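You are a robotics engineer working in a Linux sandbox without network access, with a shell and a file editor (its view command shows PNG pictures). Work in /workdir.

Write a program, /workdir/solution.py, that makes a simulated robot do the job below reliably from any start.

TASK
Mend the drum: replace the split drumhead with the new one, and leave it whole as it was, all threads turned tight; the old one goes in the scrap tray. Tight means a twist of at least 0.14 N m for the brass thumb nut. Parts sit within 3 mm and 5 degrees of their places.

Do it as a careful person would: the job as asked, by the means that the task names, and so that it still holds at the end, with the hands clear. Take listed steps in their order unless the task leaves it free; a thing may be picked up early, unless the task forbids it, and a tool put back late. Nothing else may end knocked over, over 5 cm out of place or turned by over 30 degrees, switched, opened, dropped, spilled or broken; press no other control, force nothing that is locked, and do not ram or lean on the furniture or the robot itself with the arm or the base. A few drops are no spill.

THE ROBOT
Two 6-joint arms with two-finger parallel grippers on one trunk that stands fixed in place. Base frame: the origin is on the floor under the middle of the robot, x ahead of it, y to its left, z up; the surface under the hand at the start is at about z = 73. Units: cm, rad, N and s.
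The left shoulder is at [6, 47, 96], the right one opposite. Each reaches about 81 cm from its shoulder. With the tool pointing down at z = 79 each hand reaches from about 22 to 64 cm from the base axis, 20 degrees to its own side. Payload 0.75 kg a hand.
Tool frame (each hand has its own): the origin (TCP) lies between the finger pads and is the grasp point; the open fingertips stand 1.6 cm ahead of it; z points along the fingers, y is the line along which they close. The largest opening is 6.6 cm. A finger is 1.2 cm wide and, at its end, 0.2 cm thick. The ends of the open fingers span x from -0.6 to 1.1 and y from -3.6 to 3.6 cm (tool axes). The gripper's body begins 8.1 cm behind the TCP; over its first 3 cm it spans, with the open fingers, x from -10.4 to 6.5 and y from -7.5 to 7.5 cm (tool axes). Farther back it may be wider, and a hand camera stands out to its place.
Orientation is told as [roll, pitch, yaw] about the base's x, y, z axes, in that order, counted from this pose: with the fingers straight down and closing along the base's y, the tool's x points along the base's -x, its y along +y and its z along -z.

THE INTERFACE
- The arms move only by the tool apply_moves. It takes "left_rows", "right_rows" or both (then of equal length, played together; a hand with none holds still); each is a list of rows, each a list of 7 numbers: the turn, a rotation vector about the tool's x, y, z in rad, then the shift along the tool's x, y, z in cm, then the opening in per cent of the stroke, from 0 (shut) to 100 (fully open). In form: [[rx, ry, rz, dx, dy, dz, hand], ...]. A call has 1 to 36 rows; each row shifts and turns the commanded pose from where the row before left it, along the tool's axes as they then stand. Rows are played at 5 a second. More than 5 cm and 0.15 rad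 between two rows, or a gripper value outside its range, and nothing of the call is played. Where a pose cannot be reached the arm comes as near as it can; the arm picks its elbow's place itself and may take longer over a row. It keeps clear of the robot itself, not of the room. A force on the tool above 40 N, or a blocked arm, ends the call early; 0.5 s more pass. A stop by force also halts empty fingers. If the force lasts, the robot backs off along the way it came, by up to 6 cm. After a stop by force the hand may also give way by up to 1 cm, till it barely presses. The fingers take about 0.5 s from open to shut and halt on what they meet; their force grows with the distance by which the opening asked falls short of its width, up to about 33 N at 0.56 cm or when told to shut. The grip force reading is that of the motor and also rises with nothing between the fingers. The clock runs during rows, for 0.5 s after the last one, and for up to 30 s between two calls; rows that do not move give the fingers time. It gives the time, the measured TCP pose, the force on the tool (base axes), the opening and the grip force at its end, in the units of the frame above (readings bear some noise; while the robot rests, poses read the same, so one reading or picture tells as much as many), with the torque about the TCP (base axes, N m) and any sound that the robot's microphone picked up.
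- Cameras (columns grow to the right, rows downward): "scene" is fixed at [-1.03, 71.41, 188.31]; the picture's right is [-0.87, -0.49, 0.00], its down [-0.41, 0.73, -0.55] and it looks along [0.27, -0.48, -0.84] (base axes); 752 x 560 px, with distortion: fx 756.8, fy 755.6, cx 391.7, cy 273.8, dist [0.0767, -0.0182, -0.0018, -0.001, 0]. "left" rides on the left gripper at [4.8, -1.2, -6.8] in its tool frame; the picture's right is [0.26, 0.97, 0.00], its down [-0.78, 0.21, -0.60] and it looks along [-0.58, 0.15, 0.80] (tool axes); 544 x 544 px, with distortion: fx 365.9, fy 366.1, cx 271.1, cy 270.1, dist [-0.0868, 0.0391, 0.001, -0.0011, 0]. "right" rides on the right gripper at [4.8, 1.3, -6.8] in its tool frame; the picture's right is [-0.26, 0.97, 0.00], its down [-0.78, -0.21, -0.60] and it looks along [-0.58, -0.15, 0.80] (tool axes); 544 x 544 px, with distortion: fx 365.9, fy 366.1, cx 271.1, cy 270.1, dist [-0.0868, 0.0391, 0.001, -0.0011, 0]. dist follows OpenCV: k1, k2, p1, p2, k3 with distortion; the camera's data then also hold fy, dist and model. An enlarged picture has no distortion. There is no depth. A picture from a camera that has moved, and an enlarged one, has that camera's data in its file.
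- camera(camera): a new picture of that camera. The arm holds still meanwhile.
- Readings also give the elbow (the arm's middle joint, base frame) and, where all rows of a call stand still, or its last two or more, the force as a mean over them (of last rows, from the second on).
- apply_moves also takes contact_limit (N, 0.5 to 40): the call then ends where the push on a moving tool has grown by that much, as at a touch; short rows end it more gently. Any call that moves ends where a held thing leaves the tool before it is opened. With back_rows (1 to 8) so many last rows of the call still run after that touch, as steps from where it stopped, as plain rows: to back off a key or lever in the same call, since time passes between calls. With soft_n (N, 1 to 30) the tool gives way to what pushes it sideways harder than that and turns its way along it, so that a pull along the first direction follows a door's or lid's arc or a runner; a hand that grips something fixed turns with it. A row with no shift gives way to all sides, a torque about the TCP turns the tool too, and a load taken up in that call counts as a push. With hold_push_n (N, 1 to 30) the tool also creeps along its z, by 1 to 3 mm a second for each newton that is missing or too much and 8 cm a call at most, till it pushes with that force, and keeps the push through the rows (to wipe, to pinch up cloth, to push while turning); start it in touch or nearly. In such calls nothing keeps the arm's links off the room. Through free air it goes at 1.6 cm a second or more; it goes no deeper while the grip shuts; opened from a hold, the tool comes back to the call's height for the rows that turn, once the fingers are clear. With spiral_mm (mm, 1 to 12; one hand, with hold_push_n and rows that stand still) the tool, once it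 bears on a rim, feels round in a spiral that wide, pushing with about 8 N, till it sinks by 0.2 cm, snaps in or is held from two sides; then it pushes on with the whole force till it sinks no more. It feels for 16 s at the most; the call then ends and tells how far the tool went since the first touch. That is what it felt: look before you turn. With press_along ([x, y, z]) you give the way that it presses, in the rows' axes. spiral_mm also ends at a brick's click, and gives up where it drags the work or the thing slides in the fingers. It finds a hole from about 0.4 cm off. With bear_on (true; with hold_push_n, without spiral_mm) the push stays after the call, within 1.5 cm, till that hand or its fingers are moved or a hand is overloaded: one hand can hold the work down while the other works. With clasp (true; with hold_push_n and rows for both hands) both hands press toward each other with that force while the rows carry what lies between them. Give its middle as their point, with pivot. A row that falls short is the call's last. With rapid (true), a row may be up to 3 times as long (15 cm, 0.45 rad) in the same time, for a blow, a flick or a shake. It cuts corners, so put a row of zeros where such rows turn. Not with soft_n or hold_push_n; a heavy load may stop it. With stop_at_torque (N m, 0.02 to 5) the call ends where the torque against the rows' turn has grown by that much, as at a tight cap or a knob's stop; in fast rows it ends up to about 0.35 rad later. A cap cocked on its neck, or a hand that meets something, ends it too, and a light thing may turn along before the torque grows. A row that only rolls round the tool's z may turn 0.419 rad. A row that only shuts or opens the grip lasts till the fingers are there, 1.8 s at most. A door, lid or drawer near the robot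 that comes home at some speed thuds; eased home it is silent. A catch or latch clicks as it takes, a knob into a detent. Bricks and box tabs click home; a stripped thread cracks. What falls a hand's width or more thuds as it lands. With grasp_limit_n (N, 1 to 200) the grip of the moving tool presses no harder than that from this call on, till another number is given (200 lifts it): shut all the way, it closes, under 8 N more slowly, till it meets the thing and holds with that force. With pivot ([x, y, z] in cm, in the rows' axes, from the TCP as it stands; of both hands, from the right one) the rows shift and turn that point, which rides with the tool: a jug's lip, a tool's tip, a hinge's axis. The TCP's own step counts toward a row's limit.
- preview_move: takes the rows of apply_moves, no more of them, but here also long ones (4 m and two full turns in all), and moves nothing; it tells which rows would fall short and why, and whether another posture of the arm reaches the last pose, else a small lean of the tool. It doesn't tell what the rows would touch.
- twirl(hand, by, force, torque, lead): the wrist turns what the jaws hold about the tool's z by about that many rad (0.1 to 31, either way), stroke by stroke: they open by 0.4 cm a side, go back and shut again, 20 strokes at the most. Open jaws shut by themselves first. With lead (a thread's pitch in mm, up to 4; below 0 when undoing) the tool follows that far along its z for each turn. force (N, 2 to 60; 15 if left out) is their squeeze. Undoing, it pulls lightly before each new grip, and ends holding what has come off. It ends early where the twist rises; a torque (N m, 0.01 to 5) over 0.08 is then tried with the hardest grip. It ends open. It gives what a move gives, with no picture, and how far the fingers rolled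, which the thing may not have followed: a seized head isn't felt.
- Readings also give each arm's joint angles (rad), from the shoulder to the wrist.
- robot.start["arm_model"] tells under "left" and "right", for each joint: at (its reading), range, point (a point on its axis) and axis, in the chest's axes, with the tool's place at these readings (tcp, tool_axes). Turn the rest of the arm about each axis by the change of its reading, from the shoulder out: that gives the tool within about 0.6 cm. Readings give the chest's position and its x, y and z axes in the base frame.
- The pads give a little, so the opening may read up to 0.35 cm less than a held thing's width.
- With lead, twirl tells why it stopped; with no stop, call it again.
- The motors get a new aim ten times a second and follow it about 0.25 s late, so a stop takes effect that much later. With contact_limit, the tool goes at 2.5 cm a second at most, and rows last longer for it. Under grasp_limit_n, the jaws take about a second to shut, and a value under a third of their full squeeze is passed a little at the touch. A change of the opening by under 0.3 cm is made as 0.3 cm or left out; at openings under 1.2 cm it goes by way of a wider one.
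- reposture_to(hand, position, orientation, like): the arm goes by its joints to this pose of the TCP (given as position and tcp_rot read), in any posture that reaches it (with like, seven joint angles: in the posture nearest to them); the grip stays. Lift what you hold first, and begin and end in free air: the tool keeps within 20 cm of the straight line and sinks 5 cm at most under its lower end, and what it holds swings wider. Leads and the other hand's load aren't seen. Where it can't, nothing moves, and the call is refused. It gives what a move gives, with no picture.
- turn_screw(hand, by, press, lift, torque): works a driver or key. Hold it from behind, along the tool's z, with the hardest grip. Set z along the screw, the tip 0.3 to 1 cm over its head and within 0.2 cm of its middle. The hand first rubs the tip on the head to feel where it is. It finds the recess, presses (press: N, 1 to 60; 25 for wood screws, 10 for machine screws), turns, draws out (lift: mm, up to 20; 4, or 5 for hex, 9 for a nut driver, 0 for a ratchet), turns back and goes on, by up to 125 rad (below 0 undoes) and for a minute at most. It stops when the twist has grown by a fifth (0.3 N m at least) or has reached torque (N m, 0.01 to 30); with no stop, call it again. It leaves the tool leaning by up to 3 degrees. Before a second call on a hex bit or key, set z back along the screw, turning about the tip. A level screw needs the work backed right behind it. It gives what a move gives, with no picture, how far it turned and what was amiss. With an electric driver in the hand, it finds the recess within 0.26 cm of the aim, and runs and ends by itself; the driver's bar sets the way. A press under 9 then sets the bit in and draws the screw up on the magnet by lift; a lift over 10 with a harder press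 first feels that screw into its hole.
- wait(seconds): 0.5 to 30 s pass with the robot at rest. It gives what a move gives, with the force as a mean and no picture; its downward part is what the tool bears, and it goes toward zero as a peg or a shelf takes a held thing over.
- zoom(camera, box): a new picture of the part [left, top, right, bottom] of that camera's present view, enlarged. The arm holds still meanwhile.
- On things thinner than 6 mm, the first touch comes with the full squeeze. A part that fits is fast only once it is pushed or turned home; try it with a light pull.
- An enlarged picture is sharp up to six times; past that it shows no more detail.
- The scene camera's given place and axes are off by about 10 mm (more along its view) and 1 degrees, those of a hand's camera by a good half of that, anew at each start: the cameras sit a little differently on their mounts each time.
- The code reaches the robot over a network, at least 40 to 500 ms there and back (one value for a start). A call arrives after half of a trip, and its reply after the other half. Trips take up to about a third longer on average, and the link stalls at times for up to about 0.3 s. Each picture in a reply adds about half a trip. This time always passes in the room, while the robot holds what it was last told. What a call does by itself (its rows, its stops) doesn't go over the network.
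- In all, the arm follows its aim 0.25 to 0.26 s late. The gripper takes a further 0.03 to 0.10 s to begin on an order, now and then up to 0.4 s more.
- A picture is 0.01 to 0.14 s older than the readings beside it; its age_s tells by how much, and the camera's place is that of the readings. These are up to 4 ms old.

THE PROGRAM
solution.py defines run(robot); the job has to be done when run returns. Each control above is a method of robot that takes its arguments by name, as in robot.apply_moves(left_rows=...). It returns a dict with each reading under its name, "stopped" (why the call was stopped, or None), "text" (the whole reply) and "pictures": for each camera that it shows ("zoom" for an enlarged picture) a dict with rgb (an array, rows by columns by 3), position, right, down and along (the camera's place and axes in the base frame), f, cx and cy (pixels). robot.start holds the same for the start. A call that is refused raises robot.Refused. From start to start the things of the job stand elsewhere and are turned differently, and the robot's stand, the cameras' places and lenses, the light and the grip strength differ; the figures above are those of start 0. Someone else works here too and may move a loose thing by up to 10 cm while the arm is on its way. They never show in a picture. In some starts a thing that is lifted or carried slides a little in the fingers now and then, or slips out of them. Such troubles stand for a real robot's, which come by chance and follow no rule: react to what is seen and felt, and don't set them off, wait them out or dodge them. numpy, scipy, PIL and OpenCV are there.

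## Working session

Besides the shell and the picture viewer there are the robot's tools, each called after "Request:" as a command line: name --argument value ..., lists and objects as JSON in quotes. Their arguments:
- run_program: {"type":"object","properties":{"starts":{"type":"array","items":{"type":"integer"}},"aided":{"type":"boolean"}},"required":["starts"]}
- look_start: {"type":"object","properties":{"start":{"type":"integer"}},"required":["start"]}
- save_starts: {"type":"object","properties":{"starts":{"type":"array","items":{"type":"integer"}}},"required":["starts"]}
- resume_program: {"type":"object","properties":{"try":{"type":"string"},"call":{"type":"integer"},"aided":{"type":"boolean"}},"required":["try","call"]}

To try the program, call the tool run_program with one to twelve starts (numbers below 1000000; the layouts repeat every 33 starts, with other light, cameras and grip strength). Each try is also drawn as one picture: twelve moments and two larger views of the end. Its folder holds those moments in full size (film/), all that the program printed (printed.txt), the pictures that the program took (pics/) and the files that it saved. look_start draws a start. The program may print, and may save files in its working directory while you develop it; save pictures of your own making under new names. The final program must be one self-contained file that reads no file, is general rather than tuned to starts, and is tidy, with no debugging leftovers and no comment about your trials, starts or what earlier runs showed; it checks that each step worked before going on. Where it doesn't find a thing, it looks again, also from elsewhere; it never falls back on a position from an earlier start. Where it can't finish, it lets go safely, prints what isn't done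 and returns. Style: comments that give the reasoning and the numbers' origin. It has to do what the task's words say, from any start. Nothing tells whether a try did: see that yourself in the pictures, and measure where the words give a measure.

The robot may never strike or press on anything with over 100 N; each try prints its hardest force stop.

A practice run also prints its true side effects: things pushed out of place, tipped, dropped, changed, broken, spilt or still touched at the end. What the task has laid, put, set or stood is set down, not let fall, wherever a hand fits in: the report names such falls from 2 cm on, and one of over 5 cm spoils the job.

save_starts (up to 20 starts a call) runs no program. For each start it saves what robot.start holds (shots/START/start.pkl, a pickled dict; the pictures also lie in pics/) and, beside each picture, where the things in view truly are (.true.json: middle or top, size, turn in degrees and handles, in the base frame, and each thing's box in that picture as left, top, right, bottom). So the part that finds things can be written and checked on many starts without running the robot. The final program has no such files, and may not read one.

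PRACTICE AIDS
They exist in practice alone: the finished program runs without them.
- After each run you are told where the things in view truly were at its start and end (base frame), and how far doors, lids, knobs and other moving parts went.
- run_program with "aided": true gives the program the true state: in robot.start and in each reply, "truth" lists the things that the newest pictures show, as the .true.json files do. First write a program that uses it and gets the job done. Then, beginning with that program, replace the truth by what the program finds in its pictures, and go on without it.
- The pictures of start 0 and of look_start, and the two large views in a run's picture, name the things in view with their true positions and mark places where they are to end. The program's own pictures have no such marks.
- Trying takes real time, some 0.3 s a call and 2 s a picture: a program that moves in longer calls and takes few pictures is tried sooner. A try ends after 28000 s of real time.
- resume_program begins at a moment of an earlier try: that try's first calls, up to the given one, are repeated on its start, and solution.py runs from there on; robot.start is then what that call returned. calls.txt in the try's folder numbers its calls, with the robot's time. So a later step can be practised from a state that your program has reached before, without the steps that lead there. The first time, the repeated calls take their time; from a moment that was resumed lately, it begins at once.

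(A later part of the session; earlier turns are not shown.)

```bash
cd /workdir && cat parts/60_nuts.py
```

```text
# ---------------------------------------------------------------- the thumb nuts

PITCH = 0.1      # cm a turn, measured
THREAD = 0.6     # a nut is free once it has risen this far
OVER_EAR = 1.45  # fingertips over the ear while they turn a nut: about level with the hoop's rim
RUN_FORCE = 18   # this grip slips on the knurl before the drum starts to turn on the table
NUT_OPEN = 3.1   # clears the nut's head by half a centimetre
NUT_GRIP = pose([0, 0, TIP + OVER_EAR - THREAD], TOOL_DOWN)  # a loose nut's foot in the tool's frame
NUT_CORNERS = np.array([heading(a) * r + UP * z for a in np.arange(12) * math.pi / 6
                        for r, z in ((NECK_R, 0), (NUT_R, NECK_H), (NUT_R, NUT_H))])


def holds_nut(arm):
    return 1.85 < arm.width < 2.3


class Nuts(Dragging):

    def __init__(self, robot):
        super().__init__(robot)
        self.parked = {}  # each stud's nut as it stands on the table, or None where it is lost
        self.slack = set(range(6))  # the nuts that are still to be tightened on the new head

    def see_ear(self, k, shot, step=0.1, swing=0.17):
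        """The pose of the ear's top at stud k as this hand's camera tells it, or None."""
        T = self.close_look(shot, self.drum, self.drum_shape, stud(k), swing, step)
        return None if T is None else T @ pose(stud(k) + UP * EAR_TOP)

    def over_stud(self, arm, k, rolled):
        """Take the hand over stud k, check the drum with the camera facing it, and roll the wrist.
        Returns the ear's pose, or None where the stud is out of reach."""
        for _ in range(3):
            p = apply(self.drum.T, stud(k) + UP * (EAR_TOP + 5 + TIP))
            if arm.distance(p) > REACH + 1:
                return None
            facing = np.clip(wrap(arm.toward(p) - bearing(self.drum.at - p)), -ROLL, ROLL)
            self.go(arm, arm.posture(arm.upright(p, facing)), NUT_OPEN)
            ear = self.see_ear(k, arm.look())
            if ear is not None:
                arm.roll(rolled - arm.rolled)
                return ear
            self.locate(self.drum, self.drum_shape, "drum", arm)
        raise Trouble("a stud is not to be seen from close by")

    def turning_pose(self, arm, k, ear):
        """The pads taper, and at their tips they reach only 1 mm to the far side of the roll axis.
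        So the lower the nut, the more it is taken toward the pads' middle; the drum then just
        rides along in a small circle."""
        aside = max(0.0, 0.22 - 0.36 * self.nuts[k])
        return arm.plumb(ear[:3, 3] + UP * (OVER_EAR + TIP)) @ pose([-aside, 0, 0])

    def straddle(self, arm, k, rolled):
        """Bring the open fingers down about the nut on stud k; False where it is out of reach."""
        ear = self.over_stud(arm, k, rolled)
        if ear is None:
            return False
        G = self.turning_pose(arm, k, ear)
        arm.move(shifted(G, UP * 1.8), step=1.5)
        arm.settle(shifted(G, UP * 1.8), (0.25, 0.25, 0.5), tries=3)
        arm.move(G, step=0.6)
        return True

    def gauge_nut(self, arm, k):
        """From beside the nut, measure how high it stands on its stud. Returns the ear's pose, or
        None where the drum or the nut is not as expected."""
        shot = arm.look()
        ear = self.see_ear(k, shot, 0.06, 0.33)
        if ear is None:
            return None
        nut = search_edges([shot], NUT, ear @ pose(UP * self.nuts[k]), lattice(None, None, (0.5, 0.02)))
        fit = fit_edges([shot], NUT, nut, [0.01, 0.01, 0.3, 0.002, 0.002, 1e-4], (6, 4))
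        LOG('   nut', k, round(fit.share, 2), fit.count, 'lift', round((inv(ear) @ fit.T)[2, 3], 3), 'in tool', (inv(arm.T) @ fit.T)[:3, 3], near_truth(arm.robot, 'nut', fit.T), brief(arm.robot, 'shell')[9:])  #dbg
        if fit.share < 0.55:
            return None
        self.nuts[k] = (inv(ear) @ fit.T)[2, 3]
        return ear

    def pinch_nut(self, arm, k, ear, force):
        """With the open fingers about the nut: centre them on it and shut them."""
        arm.settle(self.turning_pose(arm, k, ear), (0.12, 0.25, 0.17))
        return self.close_on_nut(arm, ear[:3, 3] + UP * self.nuts[k], force)

    @staticmethod
    def wind_back(arm, rolled):
        arm.hand(NUT_OPEN)
        arm.roll(rolled - arm.rolled)

    @staticmethod
    def close_on_nut(arm, foot, force):
        """Shut the fingers on the nut whose foot is at that place; they centre it between them."""
        arm.nut = apply(inv(arm.T), foot) * [1, 0, 1]
        arm.hand(0, force)
        return holds_nut(arm)

    @staticmethod
    def held_nut(arm, shot):
        """Whether the hand still holds its nut, and where. The shot must not have the fingers masked."""
        if not holds_nut(arm):
            arm.load = NOTHING
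            return False
        nut = arm.T @ pose(arm.nut, TOOL_DOWN)
        found = search_edges([shot], NUT, nut, lattice((0.5, 0.04), (0.12, 0.04), (0.6, 0.04)))
        fit = fit_edges([shot], NUT, found, [0.5, 0.5, 0.5, 0.002, 0.002, 1e-4], (6, 4, 4))
        keep(shot, 'held', (NUT, fit.T)); LOG('held', round(fit.share, 2), fit.count, arm.nut, '->', apply(inv(arm.T), fit.T[:3, 3]))  #dbg
        if fit.share > 0.7:
            arm.nut = apply(inv(arm.T), fit.T[:3, 3])
        arm.load = apply(pose(arm.nut, TOOL_DOWN), NUT_CORNERS)
        return True

    def loosen(self, arm, k):
        """Break the gripped nut loose. Its twist is about what the drum's friction on the table
        holds, so the turn is quick, which adds the drum's inertia."""
        for _ in range(4):
            before = self.drum.T
            arm.roll(-0.4)
            if self.see_ear(k, arm.look(), swing=0.49) is None:
                return False
            followed = bearing((inv(before) @ self.drum.T)[:3, 0])
            LOG('   break', round(followed, 3), arm.reply[arm.side + '_moment'], brief(arm.robot, 'shell'))  #dbg
            if followed < 0.2:
                return holds_nut(arm)
            arm.roll(followed, pace=0.05)
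            self.drum.T = before
        return False

    def unscrew(self, arm, k):
        """With the open fingers about the nut: turn it off its stud and lift it."""
        for _ in range(12):
            ear = self.gauge_nut(arm, k)
            tight = self.nuts[k] < PITCH / 2
            if ear is None or not self.pinch_nut(arm, k, ear, HARD if tight else RUN_FORCE):
                return False
            if tight and not self.loosen(arm, k):
                return False
            if arm.roll(-ROLL - arm.rolled) or not holds_nut(arm):
                return False
            self.nuts[k] += PITCH * ROLL / math.pi
            if self.nuts[k] > THREAD + 0.02:
                low = arm.T
                arm.move(shifted(low, UP * 2.5), step=0.5)
                del self.nuts[k]
                shot = arm.picture()
                self.held_nut(arm, shot)
                if self.see_ear(k, arm.masked(shot)) is not None:  # the drum has stayed on the table
                    return True
                self.nuts[k], arm.load = THREAD, NOTHING
                arm.move(low, step=0.5)
            self.wind_back(arm, ROLL)
        return False

    def stand_nut(self, arm, near):
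        """Stand the held nut on a free spot of the table."""
        for spot in self.free_spots(arm, near, 4.2, 4.5, from_drum=7.5):
            for rolled in sorted(np.linspace(-2.4, 2.4, 7), key=lambda r: abs(r - arm.rolled)):
                G = arm.upright(spot + UP * NUT_GRIP[2, 3], rolled)
                if self.bench.clearance(apply(G, GRIPPER)) > 1.5:
                    self.go(arm, arm.posture(shifted(G, UP * 3)))
                    if not self.held_nut(arm, arm.picture()):
                        return None
                    grip = pose(arm.nut, TOOL_DOWN)
                    G = flat(*spot, bearing((arm.T @ grip)[:3, 0])) @ inv(grip)
                    arm.move(shifted(G, UP * 0.6), step=1.0)
                    arm.move(shifted(G, -UP * 0.15), step=0.25)
                    arm.settle(shifted(G, -UP * 0.1), (0.6, 0.6, 0.15), 0.05, tries=2)
                    nut = Thing(levelled(arm.T @ grip, TABLE), NUT_R, NUT_H)
                    LOG('stand', spot, (arm.T @ grip)[:3, 3])  #dbg
                    self.let_go(arm, NUT_OPEN)
                    self.close_look(arm.look(), nut, NUT)
                    LOG('stood', nut.at, near_truth(arm.robot, 'nut', nut.T))  #dbg
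                    self.bench.things.append(nut)
                    return nut
        raise Trouble("there is no room on the table for a nut")

    def take_nuts_off(self):
        for _ in range(16):
            hands = {k: self.arms for k in self.nuts}
            if not self.in_reach(hands):
                self.bring_in_reach(hands)
                continue
            k, arm = self.in_reach(hands)[0]
            LOG('#### nut', k, arm.side, arm.robot.t)  #dbg
            if not self.straddle(arm, k, ROLL):
                continue
            if self.unscrew(arm, k):
                self.parked[k] = self.stand_nut(arm, arm.T[:3, 3])
                checkpoint(self, f'nut {k} off')  #dbg
            else:
                LOG('!! unscrew failed', arm.width)  #dbg
                self.let_go(arm, NUT_OPEN)
            if not self.nuts:
                return
        raise Trouble("a nut does not come off")
```

```bash
cd /workdir && cat parts/70_hoop.py parts/75_heads.py
```

```text
# ---------------------------------------------------------------- the hoop

HOOP_CORNERS = np.array([heading(a) * EAR_END + UP * RING_TOP for a in np.arange(12) * math.pi / 6])
STUD_RISE = STUD_TOP - RING_TOP  # how high the hoop stands where its ears rest on the studs


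def holds_wall(arm):
    return 0.1 < arm.width < 0.8


class Hoops(Nuts):

    def hoop_grips(self, T):
        """The arms and wall grips that reach a hoop at T, the handiest first: near the arm's own
        shoulder, and so that the hand stands off to its own side and leaves the view to the other."""
        def cost(option):
            arm, G = option[0], T @ option[1]
            return (arm.distance(G[:3, 3]) - 0.6 * arm.sign * (G[1, 3] - T[1, 3])
                    + abs(wrap(arm.toward(G[:3, 3]) - bearing(-G[:3, 0]))))
        return sorted((o for o in self.wall_grips() if self.followed(o[0], [T @ o[1]])), key=cost)

    def hoop_place(self, arm, grip):
        """A free place on the table where this grip can lay the hoop, or None."""
        G = self.drum.T @ grip
        for spot in self.free_spots(arm, heading(arm.sign * 0.9) * 75, EAR_END + 2, HOOP_OUT + 3, HOOP_IN)[::5]:
            turn = arm.toward(spot) - arm.toward(self.drum.at)
            T = flat(spot[0], spot[1], TABLE - RING_TOP, bearing(self.drum.T[:3, 0]) + turn)
            if self.followed(arm, [T @ grip]) and self.bench.clearance(apply(T @ grip, GRIPPER)) > 2:
                return T
        return None

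    def park_hoop(self):
        self.locate(self.drum, self.drum_shape, "drum")
        for arm, grip in self.hoop_grips(self.drum.T):
            place = self.hoop_place(arm, grip)
            if place is not None and self.grip_wall(arm, self.drum, self.drum_shape, grip):
                break
        else:
            raise Trouble("the hoop could not be gripped")
        grip = inv(self.drum.T) @ arm.T
        arm.move(shifted(arm.T, UP * 2.5), step=0.4)
        arm.move(shifted(arm.T, UP * 3), step=1.0)
        self.hoop_on, self.drum.top, arm.load = False, STUD_TOP, apply(inv(grip), HOOP_CORNERS)
        LOG('lifted', arm.width, place[:3, 3], brief(arm.robot, 'hoop', 'shell'))  #dbg
        G = place @ downward(grip[:3, 3], bearing(-grip[:3, 0]))
        self.go(arm, arm.posture(shifted(G, UP * 5)), pace=0.7)
        arm.move(shifted(G, UP * 0.8), step=1.2)
        arm.move(shifted(G, -UP * 0.2), step=0.25)
        self.hoop = Thing(levelled(arm.T @ inv(grip), TABLE - RING_TOP), EAR_END, HOOP_TOP - RING_TOP)
        LOG('laid', arm.width, (arm.T @ inv(grip))[:3, 3], brief(arm.robot, 'hoop', 'shell'))  #dbg
        self.let_go(arm, 3.0)
        self.bench.things.append(self.hoop)

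    def fetch_hoop(self):
        """Returns the arm that holds the hoop and its tool's pose in the hoop's frame."""
        self.locate(self.hoop, HOOP, "hoop")
        owner = min(self.arms, key=lambda a: a.distance(self.hoop.at))
        for arm, grip in self.hoop_grips(self.drum.T):
            if (arm is owner and self.followed(arm, [self.hoop.T @ grip])
                    and self.grip_wall(arm, self.hoop, HOOP, grip)):
                grip = inv(self.hoop.T) @ arm.T
                arm.move(shifted(arm.T, UP * 5), step=1.0)
                self.bench.things.remove(self.hoop)
                arm.load = apply(inv(grip), HOOP_CORNERS)
                return arm, grip
        raise Trouble("the hoop could not be picked up")

    def see_hoop(self, arm, grip, drum):
        """The free hand's view of the held hoop over the drum: the tool's pose in the hoop's frame
        and the drum's pose, each None where it is not to be seen."""
        shot = self.watched(arm)
        hoop = match_turned(shot, HOOP, arm.T @ inv(grip), grip[:3, 3], 0.25, tilt=0.03, rise=0.4)
        fit = fit_edges([shot], self.drum_shape, drum, [1, 1, 0.02, 0.002, 0.002, 0.1], (6, 4), cover=(HOOP, hoop.T))
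        keep(shot, 'hoop', (HOOP, hoop.T)); LOG('see hoop', round(hoop.share, 2), round(fit.share, 2), untwist(inv(fit.T) @ hoop.T), untwist(inv(drum) @ fit.T), brief(arm.robot, 'hoop', 'shell'))  #dbg
        return (inv(hoop.T) @ arm.T if hoop.share > SEEN else None,
                levelled(fit.T, drum[2, 3]) if fit.share > 0.6 else None)

    def lower_hoop(self, arm, grip, drum):
        """Lower the ears onto the studs; False where they stay on top. The holes clear the studs
        by under 2 mm, and the arm errs most along its reach, so the hoop is swept to and fro that
        way while it sinks. It is not pressed: it could wedge on the head."""
        G = drum @ grip
        reach, middle = heading(arm.toward(G[:3, 3])), apply(inv(grip), UP * RING_TOP)
        arm.move(shifted(G, UP * (STUD_RISE + 0.4)), step=0.3)
        arm.settle(shifted(G, UP * (STUD_RISE + 0.3)), (0.12, 0.12, 0.25), 0.005, tries=4, point=middle)
        sweep = [reach * a + UP * z for a, z in ((-0.3, 1.35), (0.3, 1.1), (-0.3, 0.9), (0.3, 0.75), (0, 0.7))]
        circle = [heading(a) * 0.3 + UP * 0.7 for a in np.arange(1, 9) * math.pi / 4] + [UP * 0.7]
        for way in (sweep, circle):
            arm.move(*[shifted(G, d) for d in way], step=0.15, touching=True)
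            LOG('lowered', untwist(inv(drum) @ arm.T @ inv(grip)), arm.force, brief(arm.robot, 'hoop', 'shell', 'new'))  #dbg
            if arm.T[2, 3] - G[2, 3] < STUD_RISE - 0.25:
                return True
        return False

    def put_hoop_on(self):
        """Bring the hoop from the table and let it down over the studs."""
        self.locate(self.drum, self.drum_shape, "drum")
        arm, grip = self.fetch_hoop()
        drum = None
        for _ in range(8):
            if drum is None:
                self.watch(arm, [shifted(self.drum.T @ grip, UP * z) for z in (0, 7)])
                drum = self.drum_in(self.watched(arm))
                self.go(arm, arm.posture(shifted(drum @ grip, UP * 6)), pace=0.7, company=True)
            arm.move(shifted(drum @ grip, UP * (STUD_RISE + 1.2)), step=0.6)
            seen, drum = self.see_hoop(arm, grip, drum)
            if seen is None or drum is None:
                raise Trouble("hoop unseen")
            grip = seen
            if self.lower_hoop(arm, grip, drum):
                self.let_go(arm, 3.0)
                self.hoop_on, self.drum.T = True, levelled(drum, TABLE)
                self.drum.top = EAR_TOP + NUT_H + THREAD
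                return
            arm.move(shifted(arm.T, UP * 1.5), step=0.4)
        raise Trouble("the hoop does not go over the studs")

    def hoop_seat(self):
        """How far the hoop's highest side stands over its seat, and the way toward that side."""
        T, shot = self.locate(self.drum, self.drum_shape, "drum", tilt=0.03)
        T = fit_edges([shot], HOOP, T, [1, 1, 1, 0.05, 0.05, 0.1], (8, 4, 3)).T
        LOG('seat', round(T[2, 3] - TABLE, 2), round(lean_of(T), 3), brief(self.arms[0].robot, 'hoop', 'new', 'shell'))  #dbg
        return T[2, 3] - TABLE + HOOP_IN * lean_of(T), -unit(T[:3, 2] * [1, 1, 0])

    def nudge_hoop(self, way):
        """Push the hoop that way with one open finger, till the drum slides along a little."""
        for arm, grip in self.hoop_grips(self.drum.T):
            G = shifted(self.drum.T @ grip, UP * 0.3)
            across, q = G[:3, 1] @ way, arm.posture(shifted(G, UP * 4))
            if abs(across) > 0.9 and q is not None:
                self.go(arm, q, 3.0)
                arm.move(G, step=1.0)
                arm.move(shifted(G, np.sign(across) * G[:3, 1] * 1.8), G, step=0.3)
                arm.move(shifted(G, UP * 4), step=1.5)
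                return

    def drum_in(self, shot):
        """The drum's pose as this picture tells it."""
        fit = match([shot], self.drum_shape, self.drum.T)
        LOG('drum in', round(fit.share, 2), untwist(inv(self.drum.T) @ fit.T))  #dbg
        return levelled(fit.T, fit.T[2, 3])


# ---------------------------------------------------------------- the drumheads
# A head is too wide for the jaws, so it is taken from the side, between its ring's foot and its
# skin. Poses here are told in a level frame under the head, with x along the hand's way in.

DIP = 0.61      # the hand's slope on its way in: its rail then clears nuts and tray by a centimetre
ALIGNED = 0.09  # once squeezed, the head turns until the hand slopes this much against it
SAGGED = -0.1   # and this much where its far side hangs free
TILT = 0.21     # a head slopes this much as it leaves the shell or meets it
GAP = (-0.2, -0.1, 0, 0.1, 0.2)  # the fingers pass between two studs at these angles from midway
EDGE_OPEN = 3.9
EDGE_FORCE = 13
HEAD_CORNERS = np.array([heading(a) * RING_R + UP * RING_FOOT for a in np.arange(12) * math.pi / 6])


def sideways(r, z, dip, side, width):
    """The tool pose with the lower fingertip r short of the middle, at height z."""
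    along, x = rot([0, dip, 0])[:, 0], np.array([0.0, side, 0.0])
    middle = np.array([-r, 0, z]) + rot([0, dip, 0])[:, 2] * width / 2
    return pose(middle - TIP * along - PAD_MIDDLE * x, np.c_[x, np.cross(along, x), along])


def edge_grip(dip, side, depth):
    """The tool pose with the lower pad under the ring by `depth` and the upper tip on the skin."""
    width = (SKIN - RING_FOOT + depth * math.sin(dip)) / math.cos(dip)
    return sideways(RING_R - depth * math.cos(dip), RING_FOOT - depth * math.sin(dip), dip, side, width)


def tilted(angle, r, z):
    """A head raised at its near side, about a level line r beyond its middle and at height z."""
    return pose([r, 0, z], rot([0, angle, 0])) @ pose([-r, 0, -z])


def holds_head(arm):
    return 0.9 < arm.width < 3.0


def lifting_way(side, depth, support):
    """Over the start, the start, the grip, then up: the head pivots on its support's far rim
    while the hand levels out, so that the ring does not bind on the shell."""
    G = edge_grip(DIP, side, depth)
    start = shifted(G, [-2.8 - depth, 0, 0])
    rising = [tilted(TILT * t, support, SHELL_TOP) @ edge_grip(DIP + t * t * (ALIGNED - DIP), side, depth)
              for t in (0.35, 0.7, 1.0)]
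    return [shifted(start, UP * 6), start, G, *rising, shifted(rising[-1], UP * 5)]


def turning_way(side, by):
    """In to the grip as for lifting, round the drum's axis, and out again."""
    way_in = lifting_way(side, 0.7, SHELL_R)[:3]
    return [flat(0, 0, 0, -by / 2) @ T for T in way_in] + [flat(0, 0, 0, by / 2) @ T for T in way_in[::-1]]


def tray_way(side, depth):
    """Over the tray, down till the far edge is on its floor, then the open hand lowers the near
    edge, steep enough for the tray's rim, and draws out."""
    floor = pose([1.0, 0, TRAY_FLOOR - RING_FOOT])
    G = floor @ tilted(0.45, RING_R, RING_FOOT) @ edge_grip(ALIGNED, side, depth)
    low = [sideways(r, z, dip, side, 3.0) for r, z, dip in ((5.9, 4.2, 0.7), (6.6, 1.9, 0.82), (8.2, 3.0, 0.82))]
    return [shifted(G, UP * 6), shifted(G, UP * 0.8), G, *low, shifted(low[-1], UP * 7)]


def seating_way(side, depth):
    """Over the shell, the far ring down beyond its rim and drawn back against it; then the open
    hand draws its lower fingertip out over the near rim, and the ring slides down off it."""
    G = tilted(TILT, SHELL_R, SHELL_TOP) @ edge_grip(ALIGNED, side, depth)
    low = [sideways(r, z, dip, side, 4.6) for r, z, dip in ((7.4, 6.15, 0.36), (8.6, 6.0, 0.5), (11.5, 6.0, 0.55))]
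    return [shifted(G, [1.3, 0, 6.5]), shifted(G, [1.3, 0, 4.0]), shifted(G, [1.1, 0, 0]),
            shifted(G, [-0.1, 0, 0]), *low, shifted(low[-1], UP * 7)]


class Heads(Hoops):

    def way_in(self, arm, base, way, between_studs):
        """The frame, turned about `base`, in which this arm can go the way with the most room;
        returns that room (at most 2.5 cm, less a cost for awkward postures) and the frame."""
        if between_studs:
            yaws = np.add.outer((np.arange(6) + 0.5) * math.pi / 3, between_studs).ravel()
        else:
            yaws = np.arange(0, 2 * math.pi, 0.13)
        options = []
        for yaw in yaws:
            frame = base @ flat(0, 0, 0, yaw)
            across = abs(wrap(bearing(frame[:3, 0]) - arm.toward(base[:3, 3])))
            poses = [frame @ T for T in way]
            room = min(2.5, *(self.bench.clearance(apply(T, GRIPPER)) for T in poses))
            wrist = arm.distance(apply(poses[2], -UP * 20))
            if room > 0.3 and wrist < REACH + 3:
                options.append((room - 0.8 * abs(across - 0.9) - 0.02 * wrist, yaw, frame, poses))
        for score, _, frame, poses in sorted(options, reverse=True):
            if arm.through(poses) is not None:
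                return score, frame
        return -np.inf, None

    def plan_carry(self, source, goal, lifting, laying):
        """The arm, the side its camera is on, and the frames for taking a head and laying it down."""
        options = []
        for arm in self.arms:
            for side in (1, -1):
                a, A = self.way_in(arm, source.T, lifting(side), GAP * (source is self.drum))
                b, B = self.way_in(arm, goal.T, laying(side), GAP * (goal is self.drum)) if A is not None else (a, A)
                LOG('plan', arm.side, side, a, b)  #dbg
                options.append((a + b, len(options), arm, side, A, B))
        if max(options)[0] == -np.inf:
            raise Trouble("there is no room for the hand beside a drumhead")
        return max(options)[2:]

    def grip_edge(self, arm, thing, shape, frame, way, force):
        """Close on a head's edge. Returns the frame as seen from close by, or None where the head
        was not there."""
        yaw = bearing(frame[:3, 0])
        self.go(arm, arm.through([frame @ T for T in way]), EDGE_OPEN)
        arm.move(frame @ way[1], step=1.5)
        T = self.close_look(arm.look(), thing, shape, step=0.15, tilt=0.015, rise=0.5)
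        if T is None:
            arm.move(frame @ way[0])
            return None
        # Tilt errors of this view grow with distance, so go by where it shows the near edge.
        edge = apply(T, (rot(-UP * bearing(T[:3, 0])) @ heading(yaw)) * -RING_R + UP * RING_FOOT)
        frame = flat(*(edge + heading(yaw) * RING_R - UP * RING_FOOT), yaw)
        arm.settle(frame @ way[1], (0.5, 0.25, 0.5), tries=2)
        arm.move(frame @ way[2], step=0.6)
        arm.settle(frame @ way[2], (0.3, 0.2, 0.12), point=UP * TIP)
        arm.hand(0, force)
        LOG('edge', arm.width, untwist(inv(frame @ way[2]) @ arm.T), brief(arm.robot, 'head', 'shell'))  #dbg
        return frame

    def lift_head(self, arm, thing, shape, frame, way):
        """Take a head by its edge and lift it; False where it was not there or is not held."""
        frame = self.grip_edge(arm, thing, shape, frame, way, EDGE_FORCE)
        if frame is None:
            return False
        arm.move(*[frame @ T for T in way[3:6]], step=0.5, turn=0.05)
        LOG('raised', arm.width, untwist(inv(frame @ way[5]) @ arm.T), brief(arm.robot, 'head', 'shell'))  #dbg
        arm.move(frame @ way[6], step=0.8)
        LOG('lifted', arm.width, brief(arm.robot, 'head', 'shell', 'rest'))  #dbg
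        if not holds_head(arm):
            arm.hand(EDGE_OPEN)
        return holds_head(arm) and arm.opening == 0

    def scrap_old_head(self):
        depth = 0.7  # the lower fingertip then stops 2 mm short of the shell
        self.locate(self.tray, TRAY, "tray")
        self.locate(self.drum, self.drum_shape, "drum")
        arm, side, A, B = self.plan_carry(self.drum, self.tray, lambda s: lifting_way(s, depth, SHELL_R),
                                          lambda s: tray_way(s, depth))
        LOG('old head', arm.side, side, bearing(A[:3, 0]), bearing(B[:3, 0]))  #dbg
        if not self.lift_head(arm, self.drum, self.drum_shape, A, lifting_way(side, depth, SHELL_R)):
            raise Trouble("the old head could not be lifted")
        self.head_on, arm.load = False, apply(inv(edge_grip(SAGGED, side, depth)), HEAD_CORNERS)
        way = [B @ T for T in tray_way(side, depth)]
        self.go(arm, arm.through(way), pace=0.6)
        arm.move(way[1], step=1.0)
        arm.move(way[2], step=0.3)
        LOG('in tray', arm.width, brief(arm.robot, 'split'))  #dbg
        arm.hand(3.0)
        arm.load = NOTHING
        for T in way[3:6]:
            arm.move(T, step=0.5, turn=0.05)
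            LOG('lower', untwist(inv(T) @ arm.T), brief(arm.robot, 'split', 'tray'))  #dbg
        arm.move(way[6], step=1.5)

    def seat_new_head(self):
        depth = 1.2
        self.locate(self.new_head, HEAD, "new head")
        self.locate(self.drum, self.drum_shape, "drum")
        self.new_head.half = REST_R  # what stays behind
        arm, side, A, B = self.plan_carry(self.new_head, self.drum, lambda s: lifting_way(s, depth, REST_R),
                                          lambda s: seating_way(s, depth))
        LOG('new head', arm.side, side, bearing(A[:3, 0]), bearing(B[:3, 0]))  #dbg
        if not self.lift_head(arm, self.new_head, HEAD, A, lifting_way(side, depth, REST_R)):
            raise Trouble("the new head could not be lifted")
        grip = edge_grip(ALIGNED, side, depth)
        arm.load = apply(inv(edge_grip(SAGGED, side, depth)), HEAD_CORNERS)
        way = seating_way(side, depth)
        self.watch(arm, [B @ T for T in way])
        drum = match([self.other(arm).look()], self.drum_shape, self.drum.T)
        B = flat(*drum.T[:3, 3], bearing(B[:3, 0]))
        self.go(arm, arm.through([B @ T for T in way]), pace=0.6, company=True)
        arm.move(B @ way[1], step=0.8)
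        shot = self.watched(arm)
        fit = match([shot], HEAD, arm.T @ inv(grip), step=0.25, tilt=0.1, rise=1.0)
        keep(shot, 'whead', (HEAD, fit.T)); LOG('head seen', drum.share, fit.share, fit.count, untwist(grip @ inv(arm.T) @ fit.T), brief(arm.robot, 'new', 'shell'))  #dbg
        # The far side sags until the shell bears it: go by the near edge, and sideways by the middle.
        near = np.array([-RING_R, 0, RING_FOOT])
        seen, expected = inv(B) @ fit.T, inv(B) @ arm.T @ inv(grip)
        off = apply(seen, near) - apply(expected, near)
        off[1] = (apply(seen, UP * SKIN) - apply(expected, UP * SKIN))[1]
        way = [B @ shifted(T, -off if i < 4 else off * [0, -1, 0]) for i, T in enumerate(way)]
        LOG('off', off)  #dbg
        arm.settle(way[1], (0.2, 0.3, 0.3), 0.01, tries=3, point=apply(inv(grip), UP * SKIN))
        for i, T in enumerate(way[2:7]):
            if i == 2:
                arm.hand(3.0)
                arm.load = NOTHING
            arm.move(T, step=0.3, turn=0.04, width=4.6 if i >= 2 else None)
            LOG('seating', i, arm.width, untwist(inv(T) @ arm.T), brief(arm.robot, 'new', 'shell'))  #dbg
        arm.move(way[7], step=1.5)
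        checkpoint(self, 'head laid')  #dbg
        self.centre_head()

    def centre_head(self):
        """A head that lies off the middle rides on the shell's rim and hangs low on the side where
        it juts out. Pushed in from there, it drops over the rim."""
        for _ in range(6):
            head = Thing(self.drum.T, RING_R, SKIN)
            T, shot = self.locate(head, HEAD, "new head", step=0.25, tilt=0.15, rise=1.0)
            middle = apply(T, UP * SKIN)
            LOG('centre', lean_of(T), middle, brief(self.arms[0].robot, 'new', 'shell'))  #dbg
            if lean_of(T) < 0.035 and middle[2] < TABLE + SKIN + 0.35:
                self.head_on = True
                return
            low = unit(T[:3, 2] * [1, 1, 0])
            guess = flat(*(middle - 0.7 * low)[:2], TABLE, bearing(self.drum.T[:3, 0]))
            shell = match_turned(shot, SHELL, guess, ORIGIN, 0.17, cover=(HEAD, T))
            keep(shot, 'shell', (SHELL, shell.T)); LOG('shell', shell.share, shell.count, shell.T[:3, 3], low)  #dbg
            self.drum.T = levelled(shell.T, TABLE) if shell.share > 0.6 else guess
            self.push_head(T, low, np.clip((middle - self.drum.at) @ low, 0.3, 3.0) + 0.4)
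        raise Trouble("the new head does not sit on the shell")

    def turn_head(self, by):
        """Turn the seated head a little on the shell."""
        self.locate(self.drum, self.drum_shape, "drum")
        options = [(*self.way_in(arm, self.drum.T, turning_way(side, by), (-0.1, 0, 0.1)), arm, side)
                   for arm in self.arms for side in (1, -1)]
        _, frame, arm, side = max(options, key=lambda option: option[0])
        way = turning_way(side, by)
        if frame is not None:
            frame = self.grip_edge(arm, self.drum, self.drum_shape, frame, way, 5)
        if frame is not None:
            arm.move(frame @ way[3], step=0.3)
            LOG('turned', arm.width, brief(arm.robot, 'new', 'shell'))  #dbg
            arm.hand(EDGE_OPEN)
            arm.move(frame @ way[4], step=0.6)
            arm.move(frame @ way[5], step=1.5)

    def fit_hoop(self):
        """The hoop is a close fit on the head and may catch on its edge. A push toward the high
        side frees it. Where it doesn't, the two are out of round against each other, which a
        small turn of the head puts right."""
        for _ in range(6):
            self.put_hoop_on()
            for pushes_left in (2, 1, 0):
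                height, way = self.hoop_seat()
                if height < 0.15:
                    return
                if pushes_left:
                    self.nudge_hoop(way)
            checkpoint(self, 'hoop caught')  #dbg
            self.park_hoop()
            self.turn_head(0.19)
        raise Trouble("the hoop does not go down on the head")

    def push_head(self, T, low, by):
        """Push the head at T in from the side `low` with the shut fingers, clear of the studs."""
        from_stud = wrap(bearing(low) - bearing(self.drum.T[:3, 0]), math.pi / 3)
        out = heading(bearing(low) - from_stud + math.copysign(max(abs(from_stud), 0.26), from_stud))
        tip = apply(T, UP * RING_FOOT + RING_R * unit(out @ T[:3, :3] * [1, 1, 0])) + 0.4 * out - 0.1 * UP
        for lean in (0.0, 0.15, 0.3, 0.45, 0.6):
            for arm in sorted(self.arms, key=lambda a: a.distance(tip)):
                R = rot(np.cross(heading(arm.toward(tip)), UP) * lean) @ downward(tip, bearing(-out))[:3, :3]
                G = pose(tip - R[:, 2] * TIP, R)
                way = [shifted(G, d) for d in (low * 0.9 + UP * 5, low * 0.9, -low * by, low * 0.9 + UP * 5)]
                q = arm.through(way)
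                if q is not None:
                    self.go(arm, q, 0.0)
                    arm.move(way[1], step=1.0)
                    arm.settle(way[1], (0.3, 0.3, 0.2), tries=2)
                    arm.move(way[2], step=0.25, touching=True)
                    LOG('push', arm.side, lean, by, untwist(inv(way[2]) @ arm.T), brief(arm.robot, 'new', 'shell'))  #dbg
                    arm.move(shifted(arm.T, low + 2 * UP), step=0.5)
                    arm.move(way[3], step=1.5)
                    return
        raise Trouble("the new head lies askew, out of reach")
```

```bash
cd /workdir && cat parts/80_tighten.py parts/90_run.py; cat dev/dbg.py dev/none.py dev/show.sh
```

```text
# ---------------------------------------------------------------- the nuts, back on

TOUCH = 0.05       # a nut is first run down to this far over its ear
TIGHT = 0.14       # N m, from the task
WRIST_DRAG = 0.05  # what the wrist reads while it turns a free nut
# A nut finds its stud from 1 mm off; after misses the aim goes round in steps of that size.
AIMS = 0.1 * np.array([(0, 0, 0), (0, 0, 0), (1, 0, 0), (-1, 0, 0), (0, 1, 0), (0, -1, 0), (0, 0, 0)])


class Tightening(Heads):

    def fetch_nut(self, arm, nut):
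        """Pick a standing nut off the table; False where it is not there or not held."""
        def room(rolled):
            G = arm.upright(nut.at + UP * NUT_GRIP[2, 3], rolled)
            return min(self.bench.clearance(apply(G, GRIPPER)), 2.5) - 0.1 * abs(rolled)

        rolled = max(np.linspace(-2.4, 2.4, 7), key=room)
        self.go(arm, arm.posture(arm.upright(nut.at + UP * (NUT_GRIP[2, 3] + 3.5), rolled)), NUT_OPEN)
        if self.close_look(arm.look(), nut, NUT) is None:
            return False
        G = arm.plumb(nut.at + UP * NUT_GRIP[2, 3])
        arm.move(shifted(G, UP * 1.8), step=1.0)
        arm.settle(shifted(G, UP * 1.8), (0.25, 0.25, 0.5), tries=3)
        arm.move(G, step=0.6)
        T = self.close_look(arm.look(), nut, NUT, step=0.06, rise=0.15)
        if T is not None:
            arm.settle(arm.plumb(T[:3, 3] + UP * NUT_GRIP[2, 3]) @ pose([-0.12, 0, 0]), (0.08, 0.15, 0.17))
            self.close_on_nut(arm, T[:3, 3], HARD)
        arm.move(shifted(arm.T, UP * 3), step=1.0)
        held = self.held_nut(arm, arm.picture())
        LOG('fetched', arm.width, near_truth(arm.robot, 'nut', arm.T))  #dbg
        if held:
            self.bench.things.remove(nut)
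        return held

    def bare_stud(self, arm, k):
        """Take the held nut over stud k, high enough for the camera to see the ear past it.
        Returns the ear's pose about the stud, or None."""
        ear = self.drum.T @ flat(*stud(k)[:2], EAR_TOP, k * math.pi / 3)
        q = arm.posture(arm.upright(ear[:3, 3] + UP * (5.3 + TIP), -math.pi / 2) @ pose([-0.6, 0, 0]))
        if q is None:
            return None
        self.go(arm, q)
        shot = arm.picture()
        if not self.held_nut(arm, shot):
            return None
        fit = match([arm.masked(shot)], EAR, ear, tilt=0.002, rise=0.15, step=0.12)
        keep(shot, 'ear', (EAR, fit.T)); LOG('ear', round(fit.share, 2), fit.count, untwist(inv(ear) @ fit.T))  #dbg
        if fit.share < 0.65 or fit.count < 30:
            return None
        found = search_edges([shot], STUD_END, fit.T, lattice((0.2, 0.02), (0.2, 0.02)), blur=0.7)
        end = fit_edges([shot], STUD_END, found, [0.1, 0.1, 0.01, 0.002, 0.002, 1e-4], (2, 2))
        keep(shot, 'stud', (STUD_END, end.T)); LOG('stud', round(end.share, 2), end.count, untwist(inv(fit.T) @ end.T)[:3])  #dbg
        self.drum.T = shifted(self.drum.T, (fit.T - ear)[:3, 3] * [1, 1, 0])
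        return (end if end.share > 0.6 else fit).T

    def start_nut(self, arm, k, aside):
        """Set the held nut on stud k, aiming so far aside (tool axes), and give it its first turn;
        False where it did not go on."""
        ear = self.bare_stud(arm, k)
        if ear is None:
            return False
        G = arm.plumb(ear[:3, 3]) @ pose(aside - arm.nut)
        low = shifted(G, UP * (THREAD - 0.05))
        arm.move(shifted(G, UP * 2.2), step=1.0)
        arm.move(shifted(G, UP * 1.45), step=0.3)
        arm.settle(shifted(G, UP * 1.3), (0.07, 0.07, 0.15), point=arm.nut)
        LOG('over stud', untwist(inv(G) @ arm.T)[:3], arm.force, near_truth(arm.robot, 'nut', arm.T))  #dbg
        arm.move(low, step=0.15, touching=True)
        LOG('on stud', untwist(inv(G) @ arm.T)[:3], arm.force, near_truth(arm.robot, 'nut', arm.T))  #dbg
        if arm.T[2, 3] - G[2, 3] < THREAD + 0.4:
            stopped = arm.roll(ROLL - arm.rolled, stop_at_torque=0.1)
            LOG('first turn', stopped, arm.T[:3, 3] - G[:3, 3], arm.force, near_truth(arm.robot, 'nut', arm.T))  #dbg
            if self.nut_is_fast(arm, k):
                self.nuts[k], arm.load = THREAD - PITCH / 2, NOTHING
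                self.wind_back(arm, -ROLL)
                return True
        arm.move(shifted(arm.T, UP * 2), step=0.4)
        return False

    def nut_is_fast(self, arm, k):
        """A light pull: where the thread has caught, the hand gets no farther from the ear."""
        ear, low = self.see_ear(k, arm.look(), 0.06), arm.T
        if ear is None:
            return False
        arm.move(shifted(low, UP * 1.0), step=0.25)
        shot, ear = arm.look(), ear @ flat(0, 0, 0, k * math.pi / 3)
        step = (arm.T[:3, 3] - low[:3, 3]) @ ear[:3, :3]
        options = np.outer(np.arange(-0.3, 1.31, 0.05), np.r_[step, 0, 0, 0])
        risen = search_edges([shot], EAR, ear, options)[2, 3] - ear[2, 3]
        keep(shot, 'pull', (EAR, shifted(ear, UP * risen))); LOG('pull', step, round(risen, 2), arm.width, near_truth(arm.robot, 'nut', arm.T), brief(arm.robot, 'shell', 'hoop'))  #dbg
        if step[2] - risen > 0.4:
            return False
        arm.move(low, step=0.25)
        return True

    def run_down(self, arm, k):
        """With the open fingers about the nut: turn it down till it all but touches the ear. Any
        farther, and a nut with none opposite it would lever the hoop up."""
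        for _ in range(10):
            ear = self.gauge_nut(arm, k)
            if ear is not None and self.nuts[k] < TOUCH + 0.02:
                return True
            if ear is None or not self.pinch_nut(arm, k, ear, RUN_FORCE):
                return False
            before, wanted = arm.rolled, (self.nuts[k] - TOUCH) / PITCH * 2 * math.pi
            stopped = arm.roll(min(wanted, ROLL - before), stop_at_torque=0.07)
            LOG('run', round(self.nuts[k], 3), bool(stopped), round(arm.rolled - before, 2), arm.reply[arm.side + '_moment'][2], arm.width, near_truth(arm.robot, 'nut', arm.T), brief(arm.robot, 'shell', 'hoop'))  #dbg
            self.nuts[k] -= PITCH * (arm.rolled - before) / (2 * math.pi)
            if not holds_nut(arm):
                return False
            if self.nuts[k] < TOUCH + (PITCH if stopped else 0.02):
                return True
            self.wind_back(arm, -ROLL)
        return False

    def put_nut_on(self, arm, k):
        """Fetch stud k's nut and run it down; False where that has to be tried again."""
        if k in self.nuts:
            if not self.straddle(arm, k, -ROLL):
                return False
        else:
            if not self.fetch_nut(arm, self.parked[k]):
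                raise Trouble("fetch")
            if not any(self.start_nut(arm, k, aside) for aside in AIMS):
                raise Trouble("start")
        down = self.run_down(arm, k)
        self.let_go(arm, NUT_OPEN)
        return down

    def put_nuts_on(self):
        for _ in range(18):
            self.locate(self.drum, self.drum_shape, "drum")
            hands = {k: [a for a in self.arms if k in self.nuts or a.distance(nut.at) < REACH]
                     for k, nut in self.parked.items()}
            if not self.in_reach(hands):
                self.bring_in_reach(hands)
                continue
            k, arm = self.in_reach(hands)[-1]  # the drum creeps, and the farthest may get out of reach
            LOG('#### nut on', k, arm.side, arm.robot.t)  #dbg
            if self.put_nut_on(arm, k):
                del self.parked[k]
                checkpoint(self, f'nut {k} on')  #dbg
            if not self.parked:
                return
        raise Trouble("a nut does not go on")

    @staticmethod
    def turn_home(arm):
        """Turn a seated nut on in short jerks, till the wrist has held the twist asked for three
        times. A stop on torque is no use here: the wrist overshoots, comes back and undoes the nut."""
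        felt = 0
        for _ in range(7):
            if arm.roll(0.18) or not holds_nut(arm):
                return False
            felt += arm.reply[arm.side + "_moment"][2] > TIGHT + WRIST_DRAG
            LOG('  jerk', round(arm.rolled, 3), arm.reply[arm.side + "_moment"][2], arm.width, rel_yaw(arm))  #dbg
            if felt == 3:
                return True
        return False

    def tighten(self, arm, k):
        """Turn a nut to its seat with the light grip, then home with the hard one. It is also tight
        where the whole drum turns along on the table, which takes about 0.2 N m."""
        if not self.straddle(arm, k, -ROLL):
            return False
        seated = tight = False
        for _ in range(5):
            ear = self.gauge_nut(arm, k)
            if ear is None or not self.pinch_nut(arm, k, ear, HARD if seated else RUN_FORCE):
                break
            if self.nuts[k] < -0.25:
                raise Trouble("a nut finds nothing to bear on")
            if seated:
                tight = self.turn_home(arm)
                break
            before = arm.rolled
            seated = bool(arm.roll(ROLL - before, pace=0.3, stop_at_torque=0.07))
            LOG('seat', seated, round(self.nuts[k], 3), round(arm.rolled - before, 2), arm.width, rel_yaw(arm))  #dbg
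            self.nuts[k] -= PITCH * (arm.rolled - before) / (2 * math.pi)
            self.wind_back(arm, -ROLL)
        self.let_go(arm, NUT_OPEN)
        before = self.drum.T
        self.locate(self.drum, self.drum_shape, "drum")
        LOG('along', tight, round(bearing((inv(self.drum.T) @ before)[:3, 0]), 2))  #dbg
        return tight or (seated and bearing((inv(self.drum.T) @ before)[:3, 0]) > 0.45)

    def tighten_nuts(self):
        self.locate(self.drum, self.drum_shape, "drum")
        for _ in range(18):
            hands = {k: self.arms for k in self.slack}
            if not self.in_reach(hands):
                self.bring_in_reach(hands)
                continue
            k, arm = self.in_reach(hands)[-1]
            LOG('#### tighten', k, arm.side, arm.robot.t)  #dbg
            if self.tighten(arm, k):
                self.slack.remove(k)
            if not self.slack:
                return
        raise Trouble("a nut does not get tight")


# ---------------------------------------------------------------- the job

class Job(Tightening):

    def put_drum_back(self):
        self.shift_drum(self.drum_home.T)

    def withdraw(self):
        for arm in self.arms:
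            self.go(arm, self.home(arm), STROKE)


def run(robot):
    robot = Rec(robot)  #dbg
    job = Job(robot)
    steps = [("look over the table", job.survey),
             ("take the nuts off", job.take_nuts_off),
             ("lift the hoop off", job.park_hoop),
             ("lay the split head in the scrap tray", job.scrap_old_head),
             ("seat the new head", job.seat_new_head),
             ("put the hoop back", job.fit_hoop),
             ("put the nuts back", job.put_nuts_on),
             ("tighten the nuts", job.tighten_nuts),
             ("put the drum back in its place", job.put_drum_back),
             ("clear the hands", job.withdraw)]
    for i, (name, step) in enumerate(steps):
        LOG('########', name, robot.t)  #dbg
        try:
            step()
        except (Trouble, robot.Refused) as trouble:
            print(f"Stopped: {trouble}. Not done: {'; '.join(name for name, _ in steps[i:])}.")
            return
        checkpoint(job, 'STEP ' + name)  #dbg
    print("The drum is mended.")


import pickle, sys, time, os
np.set_printoptions(precision=3, suppress=True, linewidth=190)
class Rec:
    """Development wrapper: counts calls, keeps a log."""
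    def __init__(s, robot, n=0):
        s._r, s.n, s.start, s.Refused = robot, n, robot.start, robot.Refused
        s.t = 0; s.truth = robot.start.get('truth')
    def __getattr__(s, name):
        f = getattr(s._r, name)
        def g(**k):
            r = f(**k); s.n += 1; s.t = r.get('time_s', s.t); s.truth = r.get('truth', s.truth)
            extra = [l for l in r['text'].split('\n') if not l.startswith(('time_s', 'left_', 'right_', 'chest', 'taken', 'stops so far')) and 'joints allow' not in l and 'times; it' not in l]
            if r['stopped'] or extra: LOG('   call', s.n, name, '|', r['stopped'], '|', ' / '.join(extra))
            return r
        return g
    def __getstate__(s): return {}
    def __setstate__(s, d): pass
def LOG(*a):
    with open('log.txt', 'a') as f: print(*a, file=f)
NP = [0]
def keep(shot, name, *draw):
    NP[0] += 1
    k = 1
    im = shot.rgb[:, :, ::-1].copy()
    for outline, T in draw:
        for u in edge_samples(shot, outline, T)[0]:
            im[int(round(u[1])), int(round(u[0]))] = (0, 255, 0)
    name = name.replace(' ', '')
    cv2.imwrite(f'k{NP[0]:03d}_{name}.jpg', im, [cv2.IMWRITE_JPEG_QUALITY, 93])
    d = {a: b for a, b in shot.__dict__.items() if a not in ('light', 'warmth', 'planes')}
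    pickle.dump((d, [T for _, T in draw]), open(f'k{NP[0]:03d}_{name}.pkl', 'wb'))
    with open('log.txt', 'a') as f: f.write(f'[{NP[0]}] ')
def things(robot, name):
    return [t for t in (robot.truth or []) if name in t['name']]
def brief(robot, *names):
    return ' ; '.join(f"{t['name'][-9:]} {t['centre']} y{t['yaw']} t{t['tilt']}" for n in names for t in things(robot, n) if 'centre' in t)
import types, base64, zlib
def _register():
    m = types.ModuleType(__name__); m.__dict__.update(globals()); sys.modules[__name__] = m
def near_truth(robot, name, T):
    t = [t for t in things(robot, name) if 'centre' in t]
    t = min(t, key=lambda t: norm(np.array(t['centre'][:2]) - T[:2, 3])) if t else None
    return t and f"{t['centre']} y{t['yaw']} t{t['tilt']}"
def checkpoint(job, note=''):
    _register(); robot = job.arms[0].robot
    replies = [a.reply for a in job.arms]
    for a in job.arms: a.reply = {k: v for k, v in a.reply.items() if k not in ('pictures', 'truth')}
    pickle.dump((job, robot.n), open(f'ck{robot.n:04d}.pkl', 'wb'))
    LOG('== checkpoint', robot.n, 't', robot.t, note)
def restore(robot):
    _register()
    job, n = pickle.loads(zlib.decompress(base64.b64decode(CK)))
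    robot = Rec(robot, n)
    for a in job.arms: a.robot = robot
    return job
def TRIM(side, *a):
    with open('trim.txt', 'a') as f: print(side, *np.round(np.concatenate(a) * 1000, 2), file=f)
def rel_yaw(arm):
    robot = arm.robot
    if not robot.truth: return ''
    robot.camera(camera=arm.side)
    t = [t for t in things(robot, 'nut') if 'centre' in t]; s = things(robot, 'shell')
    if not t or not s: return ''
    t = min(t, key=lambda t: norm(np.array(t['centre'][:2]) - arm.T[:2, 3]))
    return f"rel {wrap(t['yaw'] - s[0]['yaw'], 360)} shell {s[0]['yaw']}"

#!/bin/bash
# usage: show.sh run [extra grep -v pattern]
cut -c1-220 /workdir/runs/$1/log.txt | grep -v "^go\|None | stops so far\|settled${2:+\\|$2}" | sed 's/ drum hoop/ H/g; s/rum shell/S/g; s/ drumhead/D/g; s/  */ /g'
```

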